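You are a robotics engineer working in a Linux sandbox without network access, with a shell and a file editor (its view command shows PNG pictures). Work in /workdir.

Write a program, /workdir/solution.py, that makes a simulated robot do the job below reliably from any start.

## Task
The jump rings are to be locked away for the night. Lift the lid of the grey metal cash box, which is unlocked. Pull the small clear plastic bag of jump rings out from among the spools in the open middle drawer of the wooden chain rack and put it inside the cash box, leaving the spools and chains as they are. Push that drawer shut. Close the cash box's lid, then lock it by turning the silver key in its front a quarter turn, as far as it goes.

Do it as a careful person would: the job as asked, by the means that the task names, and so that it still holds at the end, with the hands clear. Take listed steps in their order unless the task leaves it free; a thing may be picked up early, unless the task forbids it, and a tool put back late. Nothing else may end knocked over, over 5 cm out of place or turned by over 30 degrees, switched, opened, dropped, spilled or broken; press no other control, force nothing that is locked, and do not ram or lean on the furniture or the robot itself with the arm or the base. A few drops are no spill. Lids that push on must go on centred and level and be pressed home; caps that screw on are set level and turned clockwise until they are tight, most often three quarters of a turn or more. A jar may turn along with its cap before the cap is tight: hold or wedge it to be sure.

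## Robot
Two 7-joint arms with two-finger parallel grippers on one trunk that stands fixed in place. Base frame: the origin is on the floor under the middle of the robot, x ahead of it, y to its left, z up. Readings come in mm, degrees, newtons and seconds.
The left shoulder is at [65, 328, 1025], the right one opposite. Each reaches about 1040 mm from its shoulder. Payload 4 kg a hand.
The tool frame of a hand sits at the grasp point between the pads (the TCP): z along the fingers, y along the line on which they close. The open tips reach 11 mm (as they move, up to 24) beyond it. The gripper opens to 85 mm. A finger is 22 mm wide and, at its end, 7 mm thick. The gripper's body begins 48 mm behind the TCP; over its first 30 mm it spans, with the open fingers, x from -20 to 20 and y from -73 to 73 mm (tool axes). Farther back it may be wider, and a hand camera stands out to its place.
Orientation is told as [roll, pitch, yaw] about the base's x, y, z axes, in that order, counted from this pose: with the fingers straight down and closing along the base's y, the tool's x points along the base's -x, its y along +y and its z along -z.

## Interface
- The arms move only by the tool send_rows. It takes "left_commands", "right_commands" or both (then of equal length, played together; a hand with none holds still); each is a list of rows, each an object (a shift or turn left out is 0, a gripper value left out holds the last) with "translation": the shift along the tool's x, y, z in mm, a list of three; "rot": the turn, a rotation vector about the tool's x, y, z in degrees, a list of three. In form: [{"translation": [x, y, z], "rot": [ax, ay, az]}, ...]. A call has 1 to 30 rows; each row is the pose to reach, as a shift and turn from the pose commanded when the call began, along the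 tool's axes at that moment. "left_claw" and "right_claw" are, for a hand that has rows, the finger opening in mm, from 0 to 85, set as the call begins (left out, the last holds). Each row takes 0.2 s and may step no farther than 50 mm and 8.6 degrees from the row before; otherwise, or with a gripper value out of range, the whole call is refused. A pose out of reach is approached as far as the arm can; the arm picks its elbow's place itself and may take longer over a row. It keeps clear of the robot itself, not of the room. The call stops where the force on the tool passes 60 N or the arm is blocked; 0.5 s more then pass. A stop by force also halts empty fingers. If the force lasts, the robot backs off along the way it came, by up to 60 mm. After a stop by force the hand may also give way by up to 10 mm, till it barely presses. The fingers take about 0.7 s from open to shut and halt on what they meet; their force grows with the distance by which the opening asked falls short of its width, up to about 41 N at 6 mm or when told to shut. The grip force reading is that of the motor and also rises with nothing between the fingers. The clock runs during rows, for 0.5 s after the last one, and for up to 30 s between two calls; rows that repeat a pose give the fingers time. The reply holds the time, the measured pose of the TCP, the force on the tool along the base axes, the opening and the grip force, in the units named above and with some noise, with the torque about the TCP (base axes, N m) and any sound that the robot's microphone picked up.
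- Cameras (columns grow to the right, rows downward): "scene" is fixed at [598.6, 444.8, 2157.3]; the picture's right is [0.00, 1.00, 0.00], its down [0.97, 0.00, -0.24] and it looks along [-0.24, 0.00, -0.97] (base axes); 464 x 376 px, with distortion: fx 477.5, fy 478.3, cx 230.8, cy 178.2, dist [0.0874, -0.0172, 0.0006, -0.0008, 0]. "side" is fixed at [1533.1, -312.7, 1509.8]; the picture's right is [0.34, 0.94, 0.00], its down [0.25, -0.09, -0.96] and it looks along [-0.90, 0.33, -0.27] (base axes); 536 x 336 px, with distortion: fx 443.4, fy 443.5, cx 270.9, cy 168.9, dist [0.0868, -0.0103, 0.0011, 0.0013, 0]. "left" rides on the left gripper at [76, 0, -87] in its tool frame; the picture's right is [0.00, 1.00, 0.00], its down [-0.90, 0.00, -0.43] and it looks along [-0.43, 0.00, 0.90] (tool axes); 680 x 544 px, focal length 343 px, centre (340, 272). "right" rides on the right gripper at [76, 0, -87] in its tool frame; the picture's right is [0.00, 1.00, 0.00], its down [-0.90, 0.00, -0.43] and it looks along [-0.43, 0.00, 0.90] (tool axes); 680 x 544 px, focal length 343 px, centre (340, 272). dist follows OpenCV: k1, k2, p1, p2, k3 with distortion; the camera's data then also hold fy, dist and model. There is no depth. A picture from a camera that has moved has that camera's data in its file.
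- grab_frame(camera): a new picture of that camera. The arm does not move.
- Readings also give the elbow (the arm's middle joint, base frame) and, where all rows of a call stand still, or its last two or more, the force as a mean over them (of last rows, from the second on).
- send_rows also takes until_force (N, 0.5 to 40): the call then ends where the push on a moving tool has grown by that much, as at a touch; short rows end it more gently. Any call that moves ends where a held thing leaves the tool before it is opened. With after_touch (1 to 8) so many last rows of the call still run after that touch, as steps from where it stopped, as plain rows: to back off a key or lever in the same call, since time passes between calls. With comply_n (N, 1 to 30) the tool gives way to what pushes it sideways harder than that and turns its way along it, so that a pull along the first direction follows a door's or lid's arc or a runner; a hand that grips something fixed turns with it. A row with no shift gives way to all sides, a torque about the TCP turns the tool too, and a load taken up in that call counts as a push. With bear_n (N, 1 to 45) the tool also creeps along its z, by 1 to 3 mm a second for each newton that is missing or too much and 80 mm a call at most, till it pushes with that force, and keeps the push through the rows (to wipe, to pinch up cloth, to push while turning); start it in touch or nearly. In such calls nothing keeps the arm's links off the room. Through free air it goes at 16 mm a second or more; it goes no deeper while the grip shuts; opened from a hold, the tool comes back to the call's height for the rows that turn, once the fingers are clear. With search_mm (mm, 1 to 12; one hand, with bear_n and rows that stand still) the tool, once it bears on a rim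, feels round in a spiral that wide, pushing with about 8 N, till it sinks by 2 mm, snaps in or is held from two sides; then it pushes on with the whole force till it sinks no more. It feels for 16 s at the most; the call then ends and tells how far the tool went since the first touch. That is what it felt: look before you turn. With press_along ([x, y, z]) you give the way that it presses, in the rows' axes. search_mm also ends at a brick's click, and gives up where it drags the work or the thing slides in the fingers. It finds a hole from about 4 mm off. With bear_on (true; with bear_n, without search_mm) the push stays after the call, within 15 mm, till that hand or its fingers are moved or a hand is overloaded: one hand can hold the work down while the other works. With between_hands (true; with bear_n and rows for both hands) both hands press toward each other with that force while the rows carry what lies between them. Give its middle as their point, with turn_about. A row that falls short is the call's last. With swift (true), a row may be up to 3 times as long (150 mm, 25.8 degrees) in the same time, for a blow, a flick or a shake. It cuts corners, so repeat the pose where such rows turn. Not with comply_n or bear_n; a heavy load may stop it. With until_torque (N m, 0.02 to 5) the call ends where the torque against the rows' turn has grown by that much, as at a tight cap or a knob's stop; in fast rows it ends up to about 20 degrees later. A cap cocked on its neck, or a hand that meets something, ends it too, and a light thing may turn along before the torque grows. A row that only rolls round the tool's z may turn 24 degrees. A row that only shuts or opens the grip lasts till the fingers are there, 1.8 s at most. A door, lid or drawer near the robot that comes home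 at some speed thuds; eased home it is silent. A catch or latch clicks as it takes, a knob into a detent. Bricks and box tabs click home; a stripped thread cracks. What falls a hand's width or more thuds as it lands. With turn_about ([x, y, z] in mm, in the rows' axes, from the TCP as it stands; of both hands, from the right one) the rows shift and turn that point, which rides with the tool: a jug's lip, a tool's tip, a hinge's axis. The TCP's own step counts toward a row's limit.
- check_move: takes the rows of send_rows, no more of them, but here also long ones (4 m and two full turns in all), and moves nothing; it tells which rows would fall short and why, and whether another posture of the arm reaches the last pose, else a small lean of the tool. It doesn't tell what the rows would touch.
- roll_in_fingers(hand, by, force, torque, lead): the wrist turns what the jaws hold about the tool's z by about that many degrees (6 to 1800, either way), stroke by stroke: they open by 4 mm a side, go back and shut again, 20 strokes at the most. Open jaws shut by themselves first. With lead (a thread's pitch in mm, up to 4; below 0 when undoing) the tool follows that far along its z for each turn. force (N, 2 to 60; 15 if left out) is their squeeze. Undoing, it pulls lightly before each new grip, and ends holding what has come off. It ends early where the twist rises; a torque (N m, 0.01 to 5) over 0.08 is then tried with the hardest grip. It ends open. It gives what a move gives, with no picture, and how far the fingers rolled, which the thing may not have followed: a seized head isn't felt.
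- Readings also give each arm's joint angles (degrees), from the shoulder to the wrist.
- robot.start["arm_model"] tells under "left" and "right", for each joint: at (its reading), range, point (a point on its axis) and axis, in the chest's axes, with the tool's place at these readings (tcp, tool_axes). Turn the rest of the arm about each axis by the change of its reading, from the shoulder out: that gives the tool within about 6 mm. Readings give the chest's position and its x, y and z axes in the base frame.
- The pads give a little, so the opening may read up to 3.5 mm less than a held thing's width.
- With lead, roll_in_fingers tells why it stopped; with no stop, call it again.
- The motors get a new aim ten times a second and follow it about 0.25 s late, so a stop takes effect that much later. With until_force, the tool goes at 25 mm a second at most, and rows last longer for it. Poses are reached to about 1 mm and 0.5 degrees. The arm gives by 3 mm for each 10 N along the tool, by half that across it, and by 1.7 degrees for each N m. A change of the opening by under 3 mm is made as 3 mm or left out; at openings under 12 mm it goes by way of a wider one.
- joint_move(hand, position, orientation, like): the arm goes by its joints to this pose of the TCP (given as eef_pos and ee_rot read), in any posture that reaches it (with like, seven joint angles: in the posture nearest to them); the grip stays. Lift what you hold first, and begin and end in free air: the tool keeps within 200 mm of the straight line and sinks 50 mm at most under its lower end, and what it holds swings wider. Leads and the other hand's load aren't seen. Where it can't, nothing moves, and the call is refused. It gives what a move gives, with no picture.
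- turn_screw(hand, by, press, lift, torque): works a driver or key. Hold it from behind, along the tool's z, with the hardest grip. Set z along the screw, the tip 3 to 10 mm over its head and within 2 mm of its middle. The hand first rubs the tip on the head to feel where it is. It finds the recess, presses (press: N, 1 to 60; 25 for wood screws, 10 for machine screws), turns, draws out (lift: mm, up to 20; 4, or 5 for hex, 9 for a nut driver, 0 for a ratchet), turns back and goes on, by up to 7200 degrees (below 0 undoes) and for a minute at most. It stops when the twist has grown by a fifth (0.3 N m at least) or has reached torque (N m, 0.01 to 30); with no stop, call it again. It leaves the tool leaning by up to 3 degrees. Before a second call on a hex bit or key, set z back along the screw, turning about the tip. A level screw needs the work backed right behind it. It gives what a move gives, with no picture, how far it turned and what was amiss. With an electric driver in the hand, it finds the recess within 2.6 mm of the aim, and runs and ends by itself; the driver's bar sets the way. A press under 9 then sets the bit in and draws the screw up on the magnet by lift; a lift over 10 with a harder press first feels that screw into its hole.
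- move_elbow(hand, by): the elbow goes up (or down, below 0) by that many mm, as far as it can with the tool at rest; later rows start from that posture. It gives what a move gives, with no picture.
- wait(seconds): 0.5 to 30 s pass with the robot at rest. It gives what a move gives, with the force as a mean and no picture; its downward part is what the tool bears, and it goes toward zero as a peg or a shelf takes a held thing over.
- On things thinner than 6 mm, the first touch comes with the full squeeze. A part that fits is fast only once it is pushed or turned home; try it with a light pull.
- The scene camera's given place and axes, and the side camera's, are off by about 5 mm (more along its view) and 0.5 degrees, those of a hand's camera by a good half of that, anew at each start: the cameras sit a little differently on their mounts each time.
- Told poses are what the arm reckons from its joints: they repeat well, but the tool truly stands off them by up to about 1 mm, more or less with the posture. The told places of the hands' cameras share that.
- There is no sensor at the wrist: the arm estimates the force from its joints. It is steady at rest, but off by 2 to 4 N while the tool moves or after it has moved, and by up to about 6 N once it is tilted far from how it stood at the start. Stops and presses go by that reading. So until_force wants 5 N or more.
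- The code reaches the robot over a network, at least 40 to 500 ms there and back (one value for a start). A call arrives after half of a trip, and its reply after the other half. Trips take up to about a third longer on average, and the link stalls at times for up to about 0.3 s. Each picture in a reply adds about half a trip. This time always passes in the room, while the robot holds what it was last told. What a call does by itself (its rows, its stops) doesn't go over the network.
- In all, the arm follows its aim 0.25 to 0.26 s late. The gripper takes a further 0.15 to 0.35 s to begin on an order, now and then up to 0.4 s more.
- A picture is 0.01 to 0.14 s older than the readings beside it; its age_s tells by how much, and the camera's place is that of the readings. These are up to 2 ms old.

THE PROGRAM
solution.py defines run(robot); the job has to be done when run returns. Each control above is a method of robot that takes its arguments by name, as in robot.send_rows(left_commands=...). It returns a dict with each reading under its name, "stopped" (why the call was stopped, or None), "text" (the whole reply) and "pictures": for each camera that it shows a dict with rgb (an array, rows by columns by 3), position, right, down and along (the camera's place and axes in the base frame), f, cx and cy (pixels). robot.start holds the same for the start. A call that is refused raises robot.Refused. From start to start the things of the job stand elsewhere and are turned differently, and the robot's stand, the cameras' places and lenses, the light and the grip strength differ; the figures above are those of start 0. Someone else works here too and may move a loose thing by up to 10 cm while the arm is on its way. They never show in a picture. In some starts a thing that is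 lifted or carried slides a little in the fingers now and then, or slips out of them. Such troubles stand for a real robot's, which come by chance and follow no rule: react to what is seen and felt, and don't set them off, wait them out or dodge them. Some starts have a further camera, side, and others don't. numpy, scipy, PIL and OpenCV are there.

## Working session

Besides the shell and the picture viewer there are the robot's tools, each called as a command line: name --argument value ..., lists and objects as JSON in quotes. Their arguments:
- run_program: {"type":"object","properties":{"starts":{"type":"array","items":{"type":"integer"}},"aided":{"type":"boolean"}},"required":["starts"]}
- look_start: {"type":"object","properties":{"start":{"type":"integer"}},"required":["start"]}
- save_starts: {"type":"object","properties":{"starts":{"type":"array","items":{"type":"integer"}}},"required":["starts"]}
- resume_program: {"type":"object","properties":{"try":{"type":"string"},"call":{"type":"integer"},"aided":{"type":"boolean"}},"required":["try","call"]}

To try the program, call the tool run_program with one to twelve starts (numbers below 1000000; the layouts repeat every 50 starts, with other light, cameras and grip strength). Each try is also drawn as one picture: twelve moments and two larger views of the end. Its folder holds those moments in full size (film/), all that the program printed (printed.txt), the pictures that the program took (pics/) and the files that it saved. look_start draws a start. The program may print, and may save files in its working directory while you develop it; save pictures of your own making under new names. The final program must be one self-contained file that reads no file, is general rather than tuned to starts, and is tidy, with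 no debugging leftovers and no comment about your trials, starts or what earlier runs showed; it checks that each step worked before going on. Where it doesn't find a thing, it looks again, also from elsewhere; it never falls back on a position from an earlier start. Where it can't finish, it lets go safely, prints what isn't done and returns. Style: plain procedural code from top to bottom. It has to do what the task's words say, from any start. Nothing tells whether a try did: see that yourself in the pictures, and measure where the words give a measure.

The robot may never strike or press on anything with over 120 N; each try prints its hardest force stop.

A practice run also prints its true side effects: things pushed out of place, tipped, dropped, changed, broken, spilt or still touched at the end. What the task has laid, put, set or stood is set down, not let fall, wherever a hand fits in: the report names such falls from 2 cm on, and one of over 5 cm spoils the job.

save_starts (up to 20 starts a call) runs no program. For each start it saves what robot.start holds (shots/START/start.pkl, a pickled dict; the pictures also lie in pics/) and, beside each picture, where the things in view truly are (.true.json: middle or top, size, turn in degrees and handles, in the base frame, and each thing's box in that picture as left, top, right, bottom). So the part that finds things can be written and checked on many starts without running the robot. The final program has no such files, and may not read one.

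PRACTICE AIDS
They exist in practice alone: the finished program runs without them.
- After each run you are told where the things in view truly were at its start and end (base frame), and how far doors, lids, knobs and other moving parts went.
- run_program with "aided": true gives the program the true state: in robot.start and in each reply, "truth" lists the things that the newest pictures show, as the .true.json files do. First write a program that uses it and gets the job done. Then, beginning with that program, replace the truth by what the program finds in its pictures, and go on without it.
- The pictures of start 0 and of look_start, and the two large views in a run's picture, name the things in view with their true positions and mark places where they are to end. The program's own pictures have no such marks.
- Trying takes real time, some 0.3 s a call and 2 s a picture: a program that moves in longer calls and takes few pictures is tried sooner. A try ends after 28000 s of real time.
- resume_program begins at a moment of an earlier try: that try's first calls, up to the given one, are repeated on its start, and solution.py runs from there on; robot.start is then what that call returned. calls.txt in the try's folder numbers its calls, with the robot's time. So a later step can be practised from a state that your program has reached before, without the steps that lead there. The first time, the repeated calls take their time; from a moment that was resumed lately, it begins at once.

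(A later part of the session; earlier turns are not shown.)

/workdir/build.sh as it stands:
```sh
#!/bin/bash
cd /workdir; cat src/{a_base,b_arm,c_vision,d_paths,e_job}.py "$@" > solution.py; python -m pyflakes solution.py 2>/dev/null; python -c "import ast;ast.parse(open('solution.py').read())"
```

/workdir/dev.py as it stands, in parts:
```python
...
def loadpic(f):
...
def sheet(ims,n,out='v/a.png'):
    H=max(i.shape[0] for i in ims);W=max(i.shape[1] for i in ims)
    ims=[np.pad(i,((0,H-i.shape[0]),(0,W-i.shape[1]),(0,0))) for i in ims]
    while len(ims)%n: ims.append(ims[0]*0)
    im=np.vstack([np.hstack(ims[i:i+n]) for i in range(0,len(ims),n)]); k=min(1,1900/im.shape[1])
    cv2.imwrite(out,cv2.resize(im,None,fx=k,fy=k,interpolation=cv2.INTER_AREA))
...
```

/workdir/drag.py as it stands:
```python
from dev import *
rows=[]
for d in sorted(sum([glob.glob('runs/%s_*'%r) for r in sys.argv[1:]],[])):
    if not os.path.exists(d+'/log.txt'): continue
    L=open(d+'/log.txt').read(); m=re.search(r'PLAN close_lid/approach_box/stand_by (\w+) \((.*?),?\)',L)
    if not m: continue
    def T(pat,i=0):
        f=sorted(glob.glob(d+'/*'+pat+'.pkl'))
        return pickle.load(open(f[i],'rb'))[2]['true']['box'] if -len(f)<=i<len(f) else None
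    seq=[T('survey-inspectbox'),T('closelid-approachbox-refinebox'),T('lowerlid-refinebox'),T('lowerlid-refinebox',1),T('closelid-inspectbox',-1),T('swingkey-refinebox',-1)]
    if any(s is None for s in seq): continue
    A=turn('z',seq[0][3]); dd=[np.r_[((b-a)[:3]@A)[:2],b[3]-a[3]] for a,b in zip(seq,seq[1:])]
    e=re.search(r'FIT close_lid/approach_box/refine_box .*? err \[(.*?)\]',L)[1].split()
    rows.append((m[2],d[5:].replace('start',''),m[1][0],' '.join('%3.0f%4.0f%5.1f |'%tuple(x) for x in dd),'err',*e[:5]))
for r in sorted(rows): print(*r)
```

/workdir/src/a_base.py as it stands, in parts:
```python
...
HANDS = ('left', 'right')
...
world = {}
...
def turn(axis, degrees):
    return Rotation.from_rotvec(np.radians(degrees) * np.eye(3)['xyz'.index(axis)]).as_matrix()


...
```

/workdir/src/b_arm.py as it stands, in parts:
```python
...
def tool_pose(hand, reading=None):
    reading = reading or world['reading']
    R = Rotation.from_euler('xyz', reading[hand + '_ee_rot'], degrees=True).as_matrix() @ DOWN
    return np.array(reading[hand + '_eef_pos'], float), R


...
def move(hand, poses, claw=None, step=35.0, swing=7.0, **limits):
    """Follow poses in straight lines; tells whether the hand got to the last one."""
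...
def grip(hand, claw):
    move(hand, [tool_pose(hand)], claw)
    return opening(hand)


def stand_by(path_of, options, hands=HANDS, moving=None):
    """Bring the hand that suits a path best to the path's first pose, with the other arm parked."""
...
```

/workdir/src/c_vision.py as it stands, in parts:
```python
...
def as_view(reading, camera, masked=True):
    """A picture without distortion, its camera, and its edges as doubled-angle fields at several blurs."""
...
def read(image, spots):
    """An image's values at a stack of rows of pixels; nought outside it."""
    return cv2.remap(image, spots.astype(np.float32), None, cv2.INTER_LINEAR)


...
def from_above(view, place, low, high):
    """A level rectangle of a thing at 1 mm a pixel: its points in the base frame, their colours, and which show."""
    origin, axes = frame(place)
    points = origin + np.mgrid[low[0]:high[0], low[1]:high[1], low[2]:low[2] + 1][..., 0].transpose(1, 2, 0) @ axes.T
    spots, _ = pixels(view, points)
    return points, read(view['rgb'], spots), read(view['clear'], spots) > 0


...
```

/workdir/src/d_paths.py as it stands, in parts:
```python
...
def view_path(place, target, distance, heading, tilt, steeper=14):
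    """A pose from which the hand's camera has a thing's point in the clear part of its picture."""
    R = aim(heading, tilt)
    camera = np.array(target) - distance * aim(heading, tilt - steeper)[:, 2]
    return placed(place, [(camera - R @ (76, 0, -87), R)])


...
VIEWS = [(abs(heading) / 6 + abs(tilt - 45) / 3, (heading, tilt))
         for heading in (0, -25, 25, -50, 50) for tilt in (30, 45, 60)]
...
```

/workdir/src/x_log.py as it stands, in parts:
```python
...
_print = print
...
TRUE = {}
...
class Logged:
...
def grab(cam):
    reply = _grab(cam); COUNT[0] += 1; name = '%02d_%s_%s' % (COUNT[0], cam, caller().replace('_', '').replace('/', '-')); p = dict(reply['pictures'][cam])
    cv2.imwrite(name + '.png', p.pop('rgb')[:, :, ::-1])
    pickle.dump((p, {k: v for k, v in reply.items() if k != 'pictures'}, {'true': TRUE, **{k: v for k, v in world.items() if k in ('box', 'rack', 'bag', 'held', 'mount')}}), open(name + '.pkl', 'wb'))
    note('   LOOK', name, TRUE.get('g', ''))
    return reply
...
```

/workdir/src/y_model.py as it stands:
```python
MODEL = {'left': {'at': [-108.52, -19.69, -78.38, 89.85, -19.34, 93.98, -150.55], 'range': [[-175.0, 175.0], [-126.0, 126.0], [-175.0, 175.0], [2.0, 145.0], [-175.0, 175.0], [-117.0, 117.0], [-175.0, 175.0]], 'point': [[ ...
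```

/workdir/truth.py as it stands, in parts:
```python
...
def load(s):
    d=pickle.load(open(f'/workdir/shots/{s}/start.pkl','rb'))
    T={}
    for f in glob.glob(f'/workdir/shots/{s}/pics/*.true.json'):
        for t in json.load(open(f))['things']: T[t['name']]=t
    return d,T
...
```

View /workdir/v/a.png

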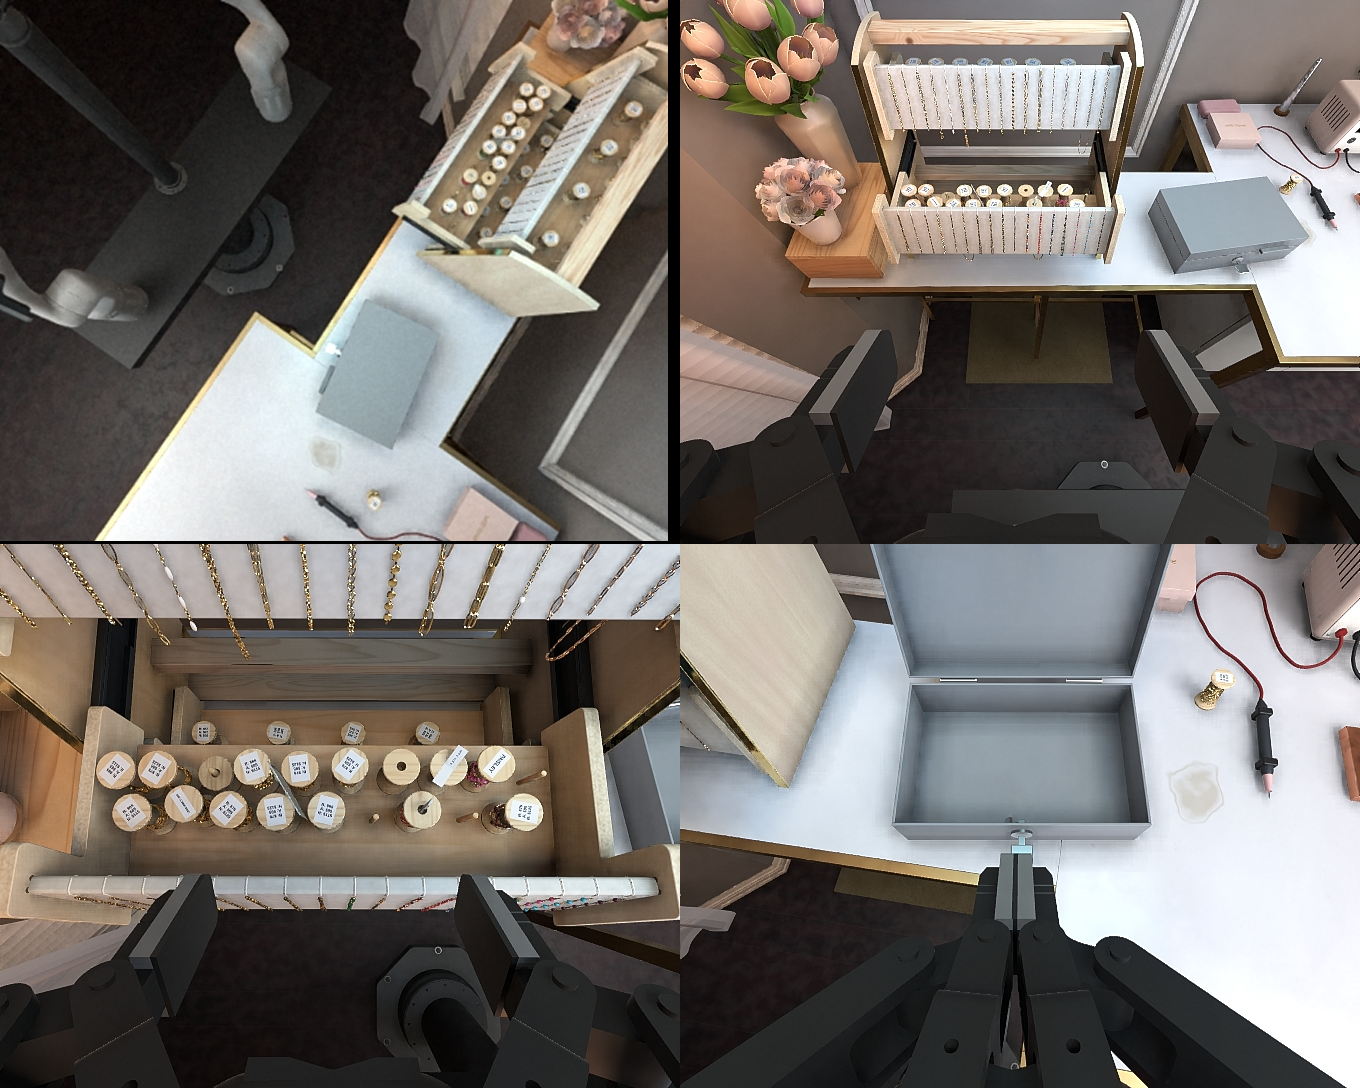

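```bash
cd /workdir; cat > src/z_test.py <<'EOF'

def run(robot):
    robot = Logged(robot)
    world.update(robot=robot, reading=robot.start, model=MODEL, busy='left', mount={h: np.zeros(3) for h in HANDS})
    hand = 'left'
    world['rack'] = np.array([571., 359., 940., 0., 125.]); world['box'] = np.array([581., -126., 940., 9.2, 105., 90.])
    q = open('/workdir/queue.txt').read().split('\n'); open('/workdir/queue.txt', 'w').write('\n'.join(q[1:]))
    x, y, h, yaw = map(float, q[0].split())
    p, R = tool_pose(hand); grab(hand); c = np.array(TRUE['g'][0]); off = (c - p) @ R
    Q = turn('z', yaw - 31) @ R
    goal = world['rack'][:3] + (x, y, h + 32) - Q @ off
    world['held'] = np.zeros((1, 3))
    move(hand, [(np.r_[goal[:2], p[2]], Q), (goal, Q)]); f = world['reading']['left_contact_force']
    del world['held']; grip(hand, 8); robot.wait(seconds=2)
    p, R = tool_pose(hand); move(hand, [(p + (0, 0, 100) - 60 * R[:, 2], R)], 85)
    stand_by(lambda *o: view_path(world['rack'], (x, y, 200 if y > -190 else 0), 330, *o), VIEWS, (hand,))
    grab(hand); grab('scene'); g = TRUE['g']
    _print('RESULT', q[0], f, np.array(g[0]) - world['rack'][:3], g[1:])
EOF
./build.sh src/x_log.py src/y_model.py src/z_test.py; printf '40 -280 30 0\n40 -280 120 0\n39 0 205 31\n39 -60 205 31\n39 -120 205 10\n39 -30 262 20\n' > queue.txt; python - <<'EOF'
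import pickle
s=pickle.load(open('shots/40/start.pkl','rb')) if __import__('os').path.exists('shots/40/start.pkl') else None
print(s is not None)
EOF
sed -n 40,46p runs/024_start240/calls.txt | cut -c1-150
```

```text
True
40 123.1 s send_rows
41 125.9 s send_rows
42 127.6 s send_rows
43 132.5 s send_rows
44 135.3 s joint_move
45 135.6 s grab_frame
46 140.7 s joint_move
```

resume_program --try "024_start240" --call 42 --aided true

```text
start 240: the program ran to its end; ended at 144 s after 8 calls; force stops 0; side effects: zip bag was dropped, not set down; small bag of jump rings was let fall 7 cm into its place; picture: runs/025_start240/film.png
truly, at the start (base frame, mm): cash box lid middle [662.0, -114.0, 1016.0], turned to -0.0 degrees (shut 0.0, open 105.0); small bag of jump rings middle [610.0, 400.0, 1111.0], turned 31.0 degrees; middle chain drawer middle [571.0, 359.0, 1106.0], slid to 125.0 (shut 0.0, open 125.0); cash box key middle [572.0, -124.0, 969.0], turned to 90.0 degrees (shut 0.0, open 90.0); gold paperclip chain middle [530.0, 335.0, 1127.0]; green enamel chain middle [530.0, 354.0, 1126.0]; gold figaro chain middle [530.0, 373.0, 1125.0]; red enamel chain middle [530.0, 295.0, 1125.0]; gold rolo chain middle [529.0, 393.0, 1124.0]; blue enamel chain middle [529.0, 275.0, 1124.0]; green bead chain middle [529.0, 255.0, 1123.0]; gold wheat chain middle [530.0, 415.0, 1127.0]; right looped gold chain middle [532.0, 294.0, 1064.0]; pink bead chain middle [529.0, 236.0, 1124.0]; left looped gold chain middle [532.0, 418.0, 1062.0]; green enamel chain spool middle [596.0, 371.0, 1102.0], turned -90.0 degrees
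truly, at the end (base frame, mm): cash box lid middle [792.0, -93.0, 1075.0], turned to 105.0 degrees (shut 0.0, open 105.0); small bag of jump rings middle [649.0, -54.0, 943.0], turned -81.0 degrees; cash box top [669.0, -112.0, 943.0], turned -81.0 degrees; middle chain drawer middle [571.0, 359.0, 1106.0], slid to 125.0 (shut 0.0, open 125.0); cash box key middle [572.0, -124.0, 969.0], turned to 90.0 degrees (shut 0.0, open 90.0); garnet bead chain middle [529.0, 196.0, 1124.0]; turquoise bead chain middle [530.0, 217.0, 1125.0]; garnet bead chain spool middle [595.0, 229.0, 1102.0], turned -90.0 degrees; antique gold rope chain middle [633.0, 196.0, 997.0]; pink bead chain spool middle [630.0, 247.0, 1102.0], turned -90.0 degrees; red enamel chain spool middle [596.0, 302.0, 1109.0], turned -90.0 degrees; tagged empty spool middle [628.0, 282.0, 1102.0], turned -90.0 degrees; looped rose gold chain middle [699.0, 216.0, 1172.0]; empty spool middle [628.0, 316.0, 1102.0], turned -90.0 degrees; large gold paperclip chain middle [690.0, 199.0, 1248.0]; cash box middle [662.0, -113.0, 966.0], turned -81.0 degrees
truly, parts that move: cash box lid turns from 0 (shut) to 105 (open) degrees: -0 at the start, -0 to 105 on the way, 105 at the end; middle chain drawer slides from 0 (shut) to 125 (open) mm: 125 at the start, 125 to 125 on the way, 125 at the end; cash box key turns from 0 (shut) to 90 (open) degrees: 90 at the start, 90 to 90 on the way, 90 at the end; top chain drawer slides from 0 (shut) to 125 (open) mm: 0 at the start, 0 to 0 on the way, 0 at the end
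RESULT 40 -280 30 0 [0.1, 2.4, -0.9] [  78. -413.    3.] (-81.0, 90, [943.0, 944.0])
```

```bash
cd /workdir; cut -c1-230 runs/025_start240/log.txt; ls runs/025_start240/film
```

```text
   LOOK 01_left_ ([587.0, 389.0, 1237.0], 31.0, 1, [1205.0, 1268.0])
  2 s l t131 [ 600.    79.3 1220. ] F [ 0.1  2.4 -0.9] w 0.0 q [ 26  22 -12  55  22  79 -36] ['heard: thud', 'stopped in row 11 (left hand): the held thing left the tool; the commanded pose is now the measured one']
  3 s l t132 [ 599.9   79.  1219.7] F [-0.1  3.1 -0.6] w 7.9 q [ 26  22 -12  55  22  79 -36] 
  5 s l t138 [ 574.4   79.6 1347.6] F [ 0.7  1.4 -0.9] w 85.2 q [ 34  35  -8   3  26 115 -23] ['left hand out of reach, approached as far as the arm can: row 5 (row 5: joint 4, 6 at its end (1 is at the shoulder); short by 25.0 mm
PLAN stand_by left (0, 45) [ 54.   2.  -2. 111.  49.  51. -82.]
  6 j l t143 [ 449.1   79.4 1107.9] F [ 1.9  1.4 -1.6] w 85.2 q [ 49   2  -7 110  50  50 -83] 
   LOOK 02_left_ ([649.0, -54.0, 943.0], -81.0, 90, [943.0, 944.0])
   LOOK 03_scene_ ([649.0, -54.0, 943.0], -81.0, 90, [943.0, 944.0])
00_0s.png
01_19s.png
02_55s.png
03_70s.png
04_77s.png
05_94s.png
06_99s.png
07_113s.png
08_119s.png
09_135s.png
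10_143s.png
11_144s.png
```

View /workdir/runs/025_start240/film.png

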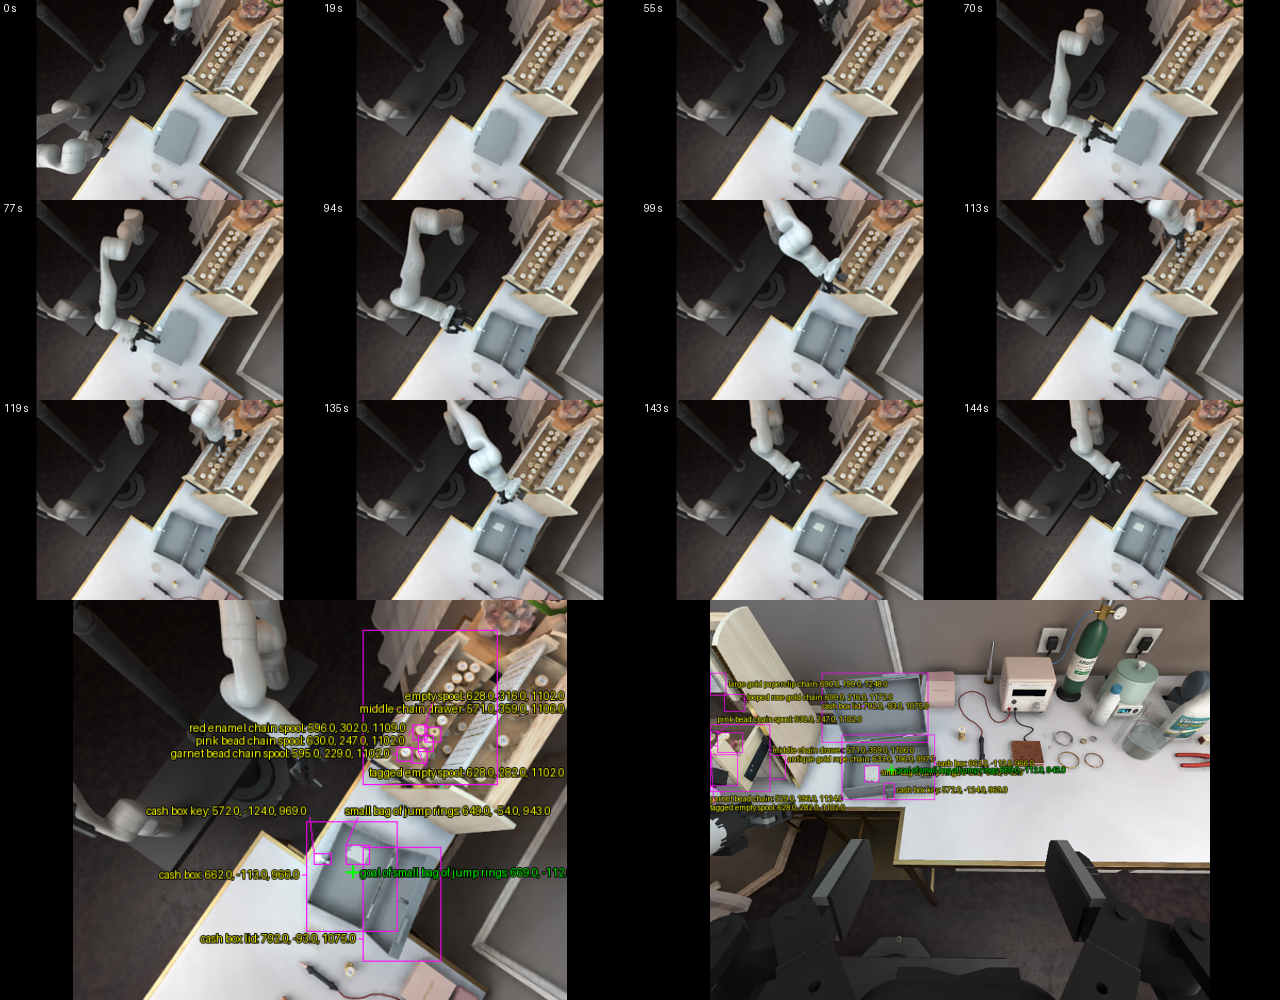

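```bash
cd /workdir; grep -n -B2 "PLAN stow_bag/lay_bag" runs/024_start237/log.txt | cut -c1-200; grep "FIT open_lid/inspect_box" runs/024_start237/log.txt | tail -1; sed -i 's/\[581., -126., 940., 9.2, 105., 90.\]/[579., -163., 940., 12.5, 105., 90.]/' src/z_test.py; sed -i 's/move(hand, \[(p + (0, 0, 100) - 60 \* R\[:, 2\], R)\], 85)/move(hand, [(p + (0, 0, 40) - 40 * R[:, 2], R)]); grip(hand, 85)/' src/z_test.py; ./build.sh src/x_log.py src/y_model.py src/z_test.py; printf '40 -280 30 0\n40 -280 120 0\n39 0 205 31\n39 -60 205 31\n39 -120 205 10\n39 -30 262 20\n' > queue.txt
```

```text
61- 43 s l t137 [ 597.4  392.6 1211.8] F [-1.9 -0.2  3.1] w 0.7 q [  7   8   1  81  27  61 -46] 
62- 44 s l t138 [ 577.3  380.5 1279.7] F [0.2 0.7 1.9] w 0.7 q [  9   7   0  70  26  73 -42] 
63:PLAN stow_bag/lay_bag left (0, 30, -55, 5, -35) [  9.   7.  -0.  70.  26.  73. -42.]
   FIT open_lid/inspect_box box [ 577.1 -163.8  938.9   16.1  106.9   76.2] q 0.53 err [ -0.9   3.6  -1.1  -0.    1.9 -13.8]
```

```bash
cd /workdir; sed -i 's/\[579., -163., 940., 12.5, 105., 90.\]/[579., -167., 940., 16.1, 105., 90.]/' src/z_test.py; ./build.sh src/x_log.py src/y_model.py src/z_test.py
```

```text
(no output)
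```

resume_program --try "024_start237" --call 44 --aided true

```text
start 237: the program ran to its end; ended at 153 s after 9 calls; force stops 0; side effects: small bag of jump rings was let fall 4 cm into its place; picture: runs/026_start237/film.png
truly, at the start (base frame, mm): cash box lid middle [658.0, -146.0, 1016.0], turned to -0.0 degrees (shut 0.0, open 105.0); small bag of jump rings middle [610.0, 400.0, 1111.0], turned 31.0 degrees; middle chain drawer middle [571.0, 359.0, 1106.0], slid to 125.0 (shut 0.0, open 125.0); cash box key middle [570.0, -165.0, 969.0], turned to 90.0 degrees (shut 0.0, open 90.0); gold rolo chain middle [529.0, 393.0, 1124.0]; blue enamel chain middle [529.0, 275.0, 1124.0]; green bead chain middle [529.0, 255.0, 1123.0]; gold wheat chain middle [530.0, 415.0, 1127.0]; right looped gold chain middle [532.0, 294.0, 1064.0]; left looped gold chain middle [532.0, 418.0, 1062.0]; fine gold chain middle [529.0, 494.0, 1124.0]; green enamel chain spool middle [596.0, 371.0, 1102.0], turned -90.0 degrees; red enamel chain spool middle [596.0, 302.0, 1109.0], turned -90.0 degrees; gold rolo chain spool middle [595.0, 407.0, 1102.0], turned -90.0 degrees; garnet bead chain spool middle [595.0, 229.0, 1102.0], turned -90.0 degrees; gold cable chain spool middle [596.0, 441.0, 1102.0], turned -90.0 degrees
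truly, at the end (base frame, mm): cash box lid middle [785.0, -109.0, 1075.0], turned to 105.0 degrees (shut 0.0, open 105.0); small bag of jump rings middle [550.0, 67.0, 941.0], turned -88.0 degrees; cash box top [665.0, -142.0, 943.0], turned -74.0 degrees; middle chain drawer middle [571.0, 359.0, 1106.0], slid to 125.0 (shut 0.0, open 125.0); cash box key middle [570.0, -166.0, 969.0], turned to 90.0 degrees (shut 0.0, open 90.0); garnet bead chain middle [529.0, 196.0, 1124.0]; turquoise bead chain middle [530.0, 217.0, 1125.0]; pink bead chain middle [529.0, 236.0, 1124.0]; garnet bead chain spool middle [595.0, 229.0, 1102.0], turned -90.0 degrees; antique gold rope chain middle [633.0, 196.0, 997.0]; pink bead chain spool middle [630.0, 247.0, 1102.0], turned -90.0 degrees; red enamel chain spool middle [596.0, 302.0, 1109.0], turned -90.0 degrees; tagged empty spool middle [628.0, 282.0, 1102.0], turned -90.0 degrees; looped rose gold chain middle [699.0, 216.0, 1172.0]; empty spool middle [628.0, 316.0, 1102.0], turned -90.0 degrees; large gold paperclip chain middle [690.0, 199.0, 1248.0]
truly, parts that move: cash box lid turns from 0 (shut) to 105 (open) degrees: -0 at the start, -0 to 105 on the way, 105 at the end; middle chain drawer slides from 0 (shut) to 125 (open) mm: 125 at the start, 125 to 125 on the way, 125 at the end; cash box key turns from 0 (shut) to 90 (open) degrees: 90 at the start, 90 to 90 on the way, 90 at the end; top chain drawer slides from 0 (shut) to 125 (open) mm: 0 at the start, 0 to 0 on the way, 0 at the end
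RESULT 40 -280 30 0 [-2.1, -0.6, 2.4] [ -21. -292.    1.] (-88.0, 90, [940.0, 941.0])
```

resume_program --try "024_start237" --call 44 --aided true

```text
start 237: the program ran to its end; ended at 153 s after 9 calls; force stops 0; side effects: zip bag was dropped, not set down; small bag of jump rings was let fall 15 cm into its place; picture: runs/027_start237/film.png
truly, at the start (base frame, mm): cash box lid middle [658.0, -146.0, 1016.0], turned to -0.0 degrees (shut 0.0, open 105.0); small bag of jump rings middle [610.0, 400.0, 1111.0], turned 31.0 degrees; middle chain drawer middle [571.0, 359.0, 1106.0], slid to 125.0 (shut 0.0, open 125.0); cash box key middle [570.0, -165.0, 969.0], turned to 90.0 degrees (shut 0.0, open 90.0); gold rolo chain middle [529.0, 393.0, 1124.0]; blue enamel chain middle [529.0, 275.0, 1124.0]; green bead chain middle [529.0, 255.0, 1123.0]; gold wheat chain middle [530.0, 415.0, 1127.0]; right looped gold chain middle [532.0, 294.0, 1064.0]; left looped gold chain middle [532.0, 418.0, 1062.0]; fine gold chain middle [529.0, 494.0, 1124.0]; green enamel chain spool middle [596.0, 371.0, 1102.0], turned -90.0 degrees; red enamel chain spool middle [596.0, 302.0, 1109.0], turned -90.0 degrees; gold rolo chain spool middle [595.0, 407.0, 1102.0], turned -90.0 degrees; garnet bead chain spool middle [595.0, 229.0, 1102.0], turned -90.0 degrees; gold cable chain spool middle [596.0, 441.0, 1102.0], turned -90.0 degrees
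truly, at the end (base frame, mm): cash box lid middle [785.0, -109.0, 1075.0], turned to 105.0 degrees (shut 0.0, open 105.0); small bag of jump rings middle [617.0, 56.0, 940.0], turned 25.0 degrees; cash box top [665.0, -142.0, 943.0], turned -74.0 degrees; middle chain drawer middle [571.0, 359.0, 1106.0], slid to 125.0 (shut 0.0, open 125.0); cash box key middle [570.0, -166.0, 969.0], turned to 90.0 degrees (shut 0.0, open 90.0); garnet bead chain middle [529.0, 196.0, 1124.0]; turquoise bead chain middle [530.0, 217.0, 1125.0]; pink bead chain middle [529.0, 236.0, 1124.0]; garnet bead chain spool middle [595.0, 229.0, 1102.0], turned -90.0 degrees; antique gold rope chain middle [633.0, 196.0, 997.0]; pink bead chain spool middle [630.0, 247.0, 1102.0], turned -90.0 degrees; red enamel chain spool middle [596.0, 302.0, 1109.0], turned -90.0 degrees; tagged empty spool middle [628.0, 282.0, 1102.0], turned -90.0 degrees; looped rose gold chain middle [699.0, 216.0, 1172.0]; empty spool middle [628.0, 316.0, 1102.0], turned -90.0 degrees; large gold paperclip chain middle [690.0, 199.0, 1248.0]
truly, parts that move: cash box lid turns from 0 (shut) to 105 (open) degrees: -0 at the start, -0 to 105 on the way, 105 at the end; middle chain drawer slides from 0 (shut) to 125 (open) mm: 125 at the start, 125 to 125 on the way, 125 at the end; cash box key turns from 0 (shut) to 90 (open) degrees: 90 at the start, 90 to 90 on the way, 90 at the end; top chain drawer slides from 0 (shut) to 125 (open) mm: 0 at the start, 0 to 0 on the way, 0 at the end
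RESULT 40 -280 120 0 [-1.6, -0.2, 2.4] [  46. -303.    0.] (25.0, 90, [940.0, 941.0])
```

resume_program --try "024_start237" --call 44 --aided true

```text
start 237: the program ran to its end; ended at 152 s after 9 calls; force stops 0; side effects: zip bag was dropped, not set down; small bag of jump rings was let fall 9 cm into its place; picture: runs/028_start237/film.png
truly, at the start (base frame, mm): cash box lid middle [658.0, -146.0, 1016.0], turned to -0.0 degrees (shut 0.0, open 105.0); small bag of jump rings middle [610.0, 400.0, 1111.0], turned 31.0 degrees; middle chain drawer middle [571.0, 359.0, 1106.0], slid to 125.0 (shut 0.0, open 125.0); cash box key middle [570.0, -165.0, 969.0], turned to 90.0 degrees (shut 0.0, open 90.0); gold rolo chain middle [529.0, 393.0, 1124.0]; blue enamel chain middle [529.0, 275.0, 1124.0]; green bead chain middle [529.0, 255.0, 1123.0]; gold wheat chain middle [530.0, 415.0, 1127.0]; right looped gold chain middle [532.0, 294.0, 1064.0]; left looped gold chain middle [532.0, 418.0, 1062.0]; fine gold chain middle [529.0, 494.0, 1124.0]; green enamel chain spool middle [596.0, 371.0, 1102.0], turned -90.0 degrees; red enamel chain spool middle [596.0, 302.0, 1109.0], turned -90.0 degrees; gold rolo chain spool middle [595.0, 407.0, 1102.0], turned -90.0 degrees; garnet bead chain spool middle [595.0, 229.0, 1102.0], turned -90.0 degrees; gold cable chain spool middle [596.0, 441.0, 1102.0], turned -90.0 degrees
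truly, at the end (base frame, mm): cash box lid middle [785.0, -109.0, 1075.0], turned to 105.0 degrees (shut 0.0, open 105.0); small bag of jump rings middle [567.0, 339.0, 1080.0], turned -167.0 degrees; cash box top [665.0, -142.0, 943.0], turned -74.0 degrees; middle chain drawer middle [571.0, 359.0, 1106.0], slid to 125.0 (shut 0.0, open 125.0); cash box key middle [570.0, -166.0, 969.0], turned to 90.0 degrees (shut 0.0, open 90.0); green enamel chain middle [530.0, 354.0, 1126.0]; gold paperclip chain middle [530.0, 335.0, 1127.0]; gold figaro chain middle [530.0, 373.0, 1125.0]; rainbow enamel chain middle [530.0, 315.0, 1127.0]; gold rolo chain middle [529.0, 393.0, 1124.0]; gold wheat chain middle [530.0, 415.0, 1127.0]; red enamel chain middle [530.0, 295.0, 1125.0]; gold cable chain middle [530.0, 433.0, 1126.0]; blue enamel chain middle [529.0, 275.0, 1124.0]; gold ring chain middle [530.0, 454.0, 1125.0]; green bead chain middle [529.0, 255.0, 1123.0]
truly, parts that move: cash box lid turns from 0 (shut) to 105 (open) degrees: -0 at the start, -0 to 105 on the way, 105 at the end; middle chain drawer slides from 0 (shut) to 125 (open) mm: 125 at the start, 125 to 125 on the way, 125 at the end; cash box key turns from 0 (shut) to 90 (open) degrees: 90 at the start, 90 to 90 on the way, 90 at the end; top chain drawer slides from 0 (shut) to 125 (open) mm: 0 at the start, 0 to 0 on the way, 0 at the end
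RESULT 39 0 205 31 [-1.3, -1.5, 1.9] [ -4. -20. 140.] (-167.0, 90, [1080.0, 1081.0])
```

resume_program --try "024_start237" --call 44 --aided true

```text
start 237: the program ran to its end; ended at 152 s after 9 calls; force stops 0; side effects: zip bag was dropped, not set down; small bag of jump rings was let fall 10 cm into its place; picture: runs/029_start237/film.png
truly, at the start (base frame, mm): cash box lid middle [658.0, -146.0, 1016.0], turned to -0.0 degrees (shut 0.0, open 105.0); small bag of jump rings middle [610.0, 400.0, 1111.0], turned 31.0 degrees; middle chain drawer middle [571.0, 359.0, 1106.0], slid to 125.0 (shut 0.0, open 125.0); cash box key middle [570.0, -165.0, 969.0], turned to 90.0 degrees (shut 0.0, open 90.0); gold rolo chain middle [529.0, 393.0, 1124.0]; blue enamel chain middle [529.0, 275.0, 1124.0]; green bead chain middle [529.0, 255.0, 1123.0]; gold wheat chain middle [530.0, 415.0, 1127.0]; right looped gold chain middle [532.0, 294.0, 1064.0]; left looped gold chain middle [532.0, 418.0, 1062.0]; fine gold chain middle [529.0, 494.0, 1124.0]; green enamel chain spool middle [596.0, 371.0, 1102.0], turned -90.0 degrees; red enamel chain spool middle [596.0, 302.0, 1109.0], turned -90.0 degrees; gold rolo chain spool middle [595.0, 407.0, 1102.0], turned -90.0 degrees; garnet bead chain spool middle [595.0, 229.0, 1102.0], turned -90.0 degrees; gold cable chain spool middle [596.0, 441.0, 1102.0], turned -90.0 degrees
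truly, at the end (base frame, mm): cash box lid middle [785.0, -109.0, 1075.0], turned to 105.0 degrees (shut 0.0, open 105.0); small bag of jump rings middle [560.0, 273.0, 1082.0], turned -99.0 degrees; cash box top [665.0, -142.0, 943.0], turned -74.0 degrees; middle chain drawer middle [571.0, 359.0, 1106.0], slid to 125.0 (shut 0.0, open 125.0); cash box key middle [570.0, -166.0, 969.0], turned to 90.0 degrees (shut 0.0, open 90.0); rainbow enamel chain middle [530.0, 315.0, 1127.0]; red enamel chain middle [530.0, 295.0, 1125.0]; gold paperclip chain middle [530.0, 335.0, 1127.0]; blue enamel chain middle [529.0, 275.0, 1124.0]; green bead chain middle [529.0, 255.0, 1123.0]; green enamel chain middle [530.0, 354.0, 1126.0]; pink bead chain middle [529.0, 236.0, 1124.0]; gold figaro chain middle [530.0, 373.0, 1125.0]; turquoise bead chain middle [530.0, 217.0, 1125.0]; gold rolo chain middle [529.0, 393.0, 1124.0]; garnet bead chain middle [529.0, 196.0, 1124.0]
truly, parts that move: cash box lid turns from 0 (shut) to 105 (open) degrees: -0 at the start, -0 to 105 on the way, 105 at the end; middle chain drawer slides from 0 (shut) to 125 (open) mm: 125 at the start, 125 to 125 on the way, 125 at the end; cash box key turns from 0 (shut) to 90 (open) degrees: 90 at the start, 90 to 90 on the way, 90 at the end; top chain drawer slides from 0 (shut) to 125 (open) mm: 0 at the start, 0 to 0 on the way, 0 at the end
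RESULT 39 -60 205 31 [-0.5, -0.1, 2.9] [-11. -86. 142.] (-99.0, 94, [1078.0, 1086.0])
```

```bash
cd /workdir; ./build.sh src/x_log.py; python - <<'EOF'
from dev import *
ims=[cv2.imread(glob.glob('runs/%s_start237/02_left*.png'%r)[0]) for r in ('026','027','028','029')]
sheet(ims,2)
EOF
```

```text
(no output)
```

View /workdir/v/a.png

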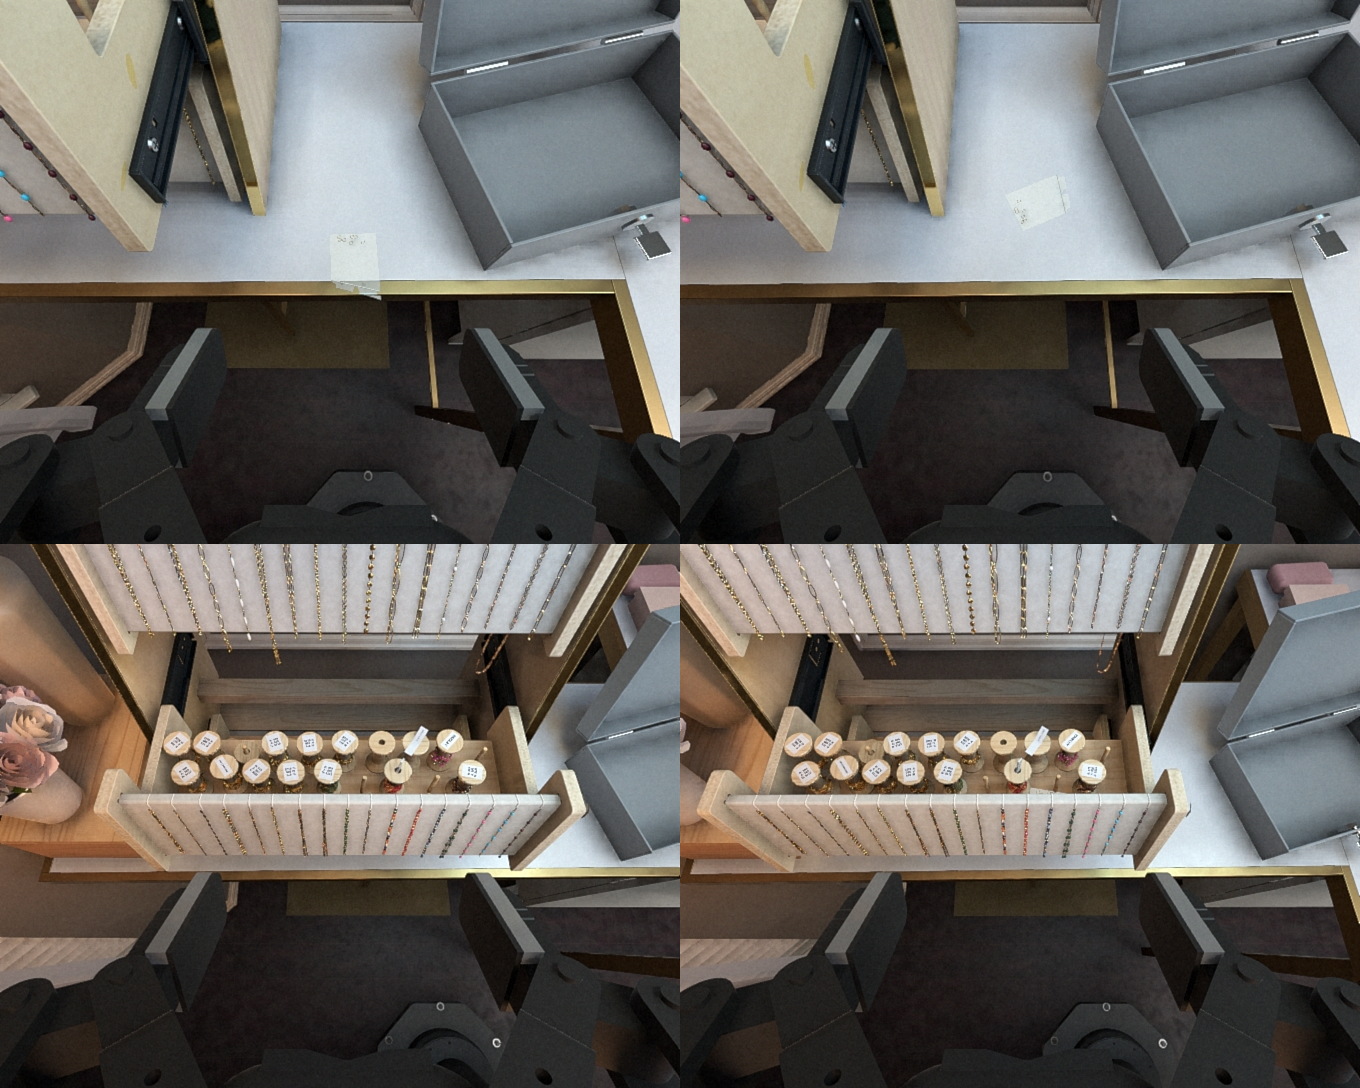

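run_program --starts '[207]' --aided true

```text
start 207: the program ran to its end; ended at 250 s after 103 calls; force stops 0; side effects: none; picture: runs/030_start207/film.png
truly, at the start (base frame, mm): cash box lid middle [541.0, -1.0, 1016.0], turned to -0.0 degrees (shut 0.0, open 105.0); small bag of jump rings middle [510.0, 450.0, 1111.0], turned 31.0 degrees; middle chain drawer middle [471.0, 409.0, 1106.0], slid to 125.0 (shut 0.0, open 125.0); cash box key middle [451.0, -9.0, 969.0], turned to 90.0 degrees (shut 0.0, open 90.0); blue enamel chain middle [429.0, 325.0, 1124.0]; red enamel chain middle [430.0, 345.0, 1125.0]; green bead chain middle [429.0, 305.0, 1123.0]; rainbow enamel chain middle [430.0, 365.0, 1127.0]; pink bead chain middle [429.0, 286.0, 1124.0]; gold paperclip chain middle [430.0, 385.0, 1127.0]; turquoise bead chain middle [430.0, 267.0, 1125.0]; green enamel chain middle [430.0, 404.0, 1126.0]; right looped gold chain middle [432.0, 344.0, 1064.0]; gold rolo chain middle [429.0, 443.0, 1124.0]; red enamel chain spool middle [496.0, 352.0, 1109.0], turned -90.0 degrees; garnet bead chain spool middle [495.0, 279.0, 1102.0], turned -90.0 degrees
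truly, at the end (base frame, mm): cash box lid middle [534.0, 2.0, 1016.0], turned to -0.0 degrees (shut 0.0, open 105.0); small bag of jump rings middle [559.0, -26.0, 943.0], turned 9.0 degrees; middle chain drawer middle [596.0, 409.0, 1106.0], slid to 0.0 (shut 0.0, open 125.0); cash box key middle [444.0, -5.0, 974.0], turned to -0.0 degrees (shut 0.0, open 90.0); rose gold oval chain middle [590.0, 308.0, 1249.0]; pearl chain middle [589.0, 327.0, 1247.0]; chunky paperclip chain middle [590.0, 347.0, 1248.0]; long oval chain middle [589.0, 369.0, 1245.0]; rose gold heart chain middle [590.0, 268.0, 1251.0]; gold disc chain middle [590.0, 388.0, 1248.0]; large gold paperclip chain middle [590.0, 249.0, 1248.0]; gold heart chain middle [589.0, 406.0, 1244.0]; gold twist chain middle [589.0, 427.0, 1246.0]; double paperclip chain middle [589.0, 447.0, 1246.0]; double gold cable chain middle [587.0, 466.0, 1232.0]
truly, parts that move: cash box lid turns from 0 (shut) to 105 (open) degrees: -0 at the start, -0 to 105 on the way, -0 at the end; middle chain drawer slides from 0 (shut) to 125 (open) mm: 125 at the start, -0 to 125 on the way, 0 at the end; cash box key turns from 0 (shut) to 90 (open) degrees: 90 at the start, -0 to 90 on the way, -0 at the end; top chain drawer slides from 0 (shut) to 125 (open) mm: 0 at the start, 0 to 0 on the way, 0 at the end
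```

```bash
cd /workdir; grep -n -B6 -A1 "left the tool" runs/030_start207/log.txt | cut -c1-220; python drag.py 030
```

```text
155 030_207 l   0   0  0.1 |  -1   0 -0.1 |  -5   4 -1.9 |   0   0  0.0 |  -0   4 -0.5 | err 0. -0.6 0.6 0.4 2.
```

```bash
cd /workdir; grep -A12 "stow_bag/take_bag/refine_bag" runs/030_start207/log.txt | cut -c1-200
```

```text
   FIT stow_bag/take_bag/refine_bag bag [ 512.4  452.2 1142.6   31.7] q 0.94 err [ 3.2  0.7 -0.4  0.7]
 42 s l t113 [ 501.8  445.7 1153.8] F [-0.9 -0.8  1.1] w 22.4 q [ -8   0  -1  94  14  59 -30] 
 43 s l t115 [ 502.   445.  1154.2] F [-0.6 -0.3  0.4] w 0.7 q [ -7   0  -1  94  14  60 -30] 
 44 s l t117 [ 501.2  445.6 1209.4] F [-1.  -1.3 -0.4] w 0.7 q [ -7   0  -1  84  14  69 -27] 
 45 s l t118 [ 480.6  433.3 1279.1] F [-0.2  0.4 -0.6] w 0.7 q [ -6  -1  -1  72  13  82 -25] 
PLAN stow_bag/lay_bag left (0, 30, -42, 5, 0) [ -6.  -1.  -1.  72.  13.  82. -25.]
 46 s l t126 [ 532.2   25.2 1141. ] F [-1.3  1.3 -2.6] w 0.7 q [  8   8 -21  95 -13  36 -61] 
   LOOK 17_left_stowbag-laybag-refinebox ([543.0, -3.0, 1110.0], 22.0, 47, [1082.0, 1138.0])
   FIT stow_bag/lay_bag/refine_box box [459.2  -9.9 940.    8.3 106.7  57.3] q 0.61 err [ -0.5   2.2  -0.    0.1   1.7 -32.7]
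 48 s l t129 [ 562.2   -9.  1015.5] F [ 0.4  1.  -1.3] w 0.7 q [ 14  21 -19 104 -10  15 -62] 
 49 s l t132 [ 563.4   -7.4 1001.9] F [-0.4  1.2 -0.3] w 0.7 q [ 13  23 -21 105 -10  13 -60] 
 50 s l t133 [ 563.4   -7.3 1001.8] F [-0.3  0.9 -1.1] w 11.9 q [ 13  23 -21 105 -10  13 -60] 
 51 s l t134 [ 563.4   -7.4 1001.9] F [-0.4  0.9 -1.1] w 26.1 q [ 13  23 -21 105 -10  13 -60] 
```

```bash
cd /workdir; grep -B9 -A3 "thud" runs/024_start208/log.txt | cut -c1-200; for r in 232 235 237 228; do echo $r; grep -A3 "lower_lid/refine_box" runs/024_start$r/log.txt | tail -4 | cut -c1-170; done
```

```text
 70 s r t211 [ 839.7 -224.7 1157.4] F [-2.   0.6  5.8] w 16.4 q [  40   38   46   94    9  -25 -124] 
 71 s r t212 [ 840.5 -224.7 1156. ] F [-0.1  0.9 -0.8] w 24.5 q [  40   38   46   94    8  -25 -124] 
 72 s r t214 [ 834.5 -224.2 1153.6] F [ 0.2  1.4 -2.3] w 24.5 q [  33   32   34   87   18   -7 -126] 
 73 s r t215 [ 833.3 -224.4 1155.2] F [-1.   0.2 -0.5] w 44.5 q [  32   32   33   87   19   -6 -126] 
   LOOK 22_right_closelid-lowerlid-refinebox ([849.0, -208.0, 943.0], 2.0, 90, [943.0, 944.0])
   FIT close_lid/lower_lid/refine_box box [ 745.  -164.5  940.4    0.1   57.6   82.8] q 0.61 err [ 3.  -1.5  0.4 -0.5  0.4 -7.2]
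 75 s r t223 [ 745.6 -224.4 1064.9] F [-2.7  0.6 -0.4] w 44.8 q [  18   25    8   92   24   15 -123] 
   LOOK 23_right_closelid-lowerlid-refinebox ([847.0, -209.0, 943.0], 1.0, 90, [943.0, 944.0])
   FIT close_lid/lower_lid/refine_box box [ 740.5 -165.4  940.6   -0.1   14.7   42. ] q 0.50 err [  0.5  -2.4   0.6  -0.1  -0.4 -48. ]
 77 s r t229 [ 734.5 -226.1 1021.3] F [-1.4  1.5  0.8] w 44.5 q [  24   27   16   98   26    7 -128] ['heard: thud']
 78 s r t231 [ 693.3 -224.6 1116.4] F [-2.3  0.8 -0.3] w 44.5 q [  21   16    8   95   25   22 -124] 
PLAN close_lid/inspect_box/stand_by right (0, 45) [ 24.  12.  -0.  82.  24.  46. -34.]
 79 j r t237 [ 647.8 -165.5 1194. ] F [-1.3  0.6  0. ] w 44.5 q [ 22  12  -3  82  25  46 -36] 
232
   FIT close_lid/lower_lid/refine_box box [ 571.1 -154.9  941.5  -14.1   15.1    9.2] q 0.40 err [  0.    0.2   1.5  -0.2  -0.2 -80.8]
 75 s r t214 [ 550.5 -211.7 1021.1] F [1.2 2.  1.3] w 44.4 q [ 21  13 -16 121 -99 -39 -23] 
 76 s r t216 [ 509.9 -201.2 1118.6] F [3.1 1.3 0.5] w 44.4 q [  21    1  -19  113 -123  -48    2] 
PLAN close_lid/inspect_box/stand_by right (0, 45) [ 49.   2.  -1.  94.  43.  68. -75.]
235
   FIT close_lid/lower_lid/refine_box box [ 537.2 -218.2  940.4   13.2   16.4   59.3] q 0.46 err [ -3.   -0.5   0.4   0.   -0.  -30.7]
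 75 s r t217 [ 545.2 -278.  1019.6] F [ 1.5 -1.5  0.3] w 44.4 q [-54  11 -60 130  -6  -5 -71] 
 76 s r t219 [ 504.2 -288.5 1116.7] F [ 1.7 -2.1 -0.1] w 44.4 q [-123   15 -129  122   10   18  -87] 
PLAN close_lid/inspect_box/stand_by right (0, 45) [ 13. -19.   0. 111.  -0.  43.   0.]
237
   FIT close_lid/lower_lid/refine_box box [ 571.3 -167.2  942.    13.3   15.8   17.6] q 0.45 err [  1.2  -0.4   2.    0.1  -0.9 -72.4]
 76 s r t232 [ 579.3 -226.8 1021.2] F [ 0.1  0.1 -0.3] w 44.4 q [-10  11 -23 124 -20  -4 -66] 
 77 s r t234 [ 537.9 -236.  1117.8] F [ 0.6  0.9 -2.2] w 44.4 q [-34  -5 -38 118 -31  19 -57] 
PLAN close_lid/inspect_box/stand_by right (0, 45) [ 23. -12.  -0. 106.  10.  42. -15.]
228
   FIT close_lid/lower_lid/refine_box box [485.5 -49.3 940.7  -5.5  14.5  38.2] q 0.40 err [ -1.2  -2.5   0.7   0.2  -0.2 -51.8]
 74 s l t193 [ 475.8 -110.9 1021.6] F [-2.6  2.5 -3.6] w 44.9 q [ 67  28   0  96  64  49 -14] 
 75 s l t195 [ 435.6 -106.9 1118.9] F [-0.9  4.9 -3. ] w 44.4 q [68 20 -4 89 56 61 -1] 
PLAN close_lid/inspect_box/stand_by left (-25, 45) [ 49.  -8.   0. 103.  19.  43. -28.]
```

```bash
cd /workdir; cat > tflat.py <<'EOF'
from dev import *
ims=[]
for r in ('026','027'):
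    f=glob.glob('runs/%s_start237/02_left*.png'%r)[0]; rd,cam,w=loadpic(f); world['mount']=pickle.load(open(glob.glob('runs/024_start237/10_*.pkl')[0],'rb'))[2]['mount']
    v=as_view(rd,cam); pts,rgb,clear=from_above(v,w['rack'],(-80,-420,0),(200,-150))
    im=cv2.resize(rgb[::-1,::-1,::-1],None,fx=2,fy=2,interpolation=cv2.INTER_CUBIC)
    t=cv2.GaussianBlur(rgb.astype(np.float32),(0,0),1); wm=np.log((t[...,0]+10)/(t[...,2]+10))
    ims+=[im,cv2.cvtColor(cv2.resize(np.clip(128+wm*800,0,255).astype(np.uint8)[::-1,::-1],None,fx=2,fy=2),cv2.COLOR_GRAY2BGR)]
    g=np.array(w['true']['g'][0])-w['rack'][:3]; i,j=int(g[0]+80),int(g[1]+420); print(g,t[i,j],t[i+50,j],t[i,j+45])
    print(t[20:48,100].mean(1).round())
sheet(ims,2)
EOF
python tflat.py
```

```text
[ -21. -292.    1.] [217.9 226.7 225.1] [206.1 216.  223.6] [201.  209.9 214.9]
[ 14.  13.  13.  13.  14.  15.  19.  24.  25.  24.  26.  46.  94. 142. 159. 157. 155. 153. 153. 152. 151. 149. 147. 145. 150. 176. 205. 217.]
[  46. -303.    0.] [217.7 227.3 227.5] [201.9 213.4 221.2] [206.4 216.9 222.8]
[ 12.  11.  10.  11.  11.  12.  17.  22.  25.  24.  24.  41.  88. 140. 159. 157. 154. 152. 151. 150. 149. 148. 147. 145. 146. 165. 199. 216.]
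```

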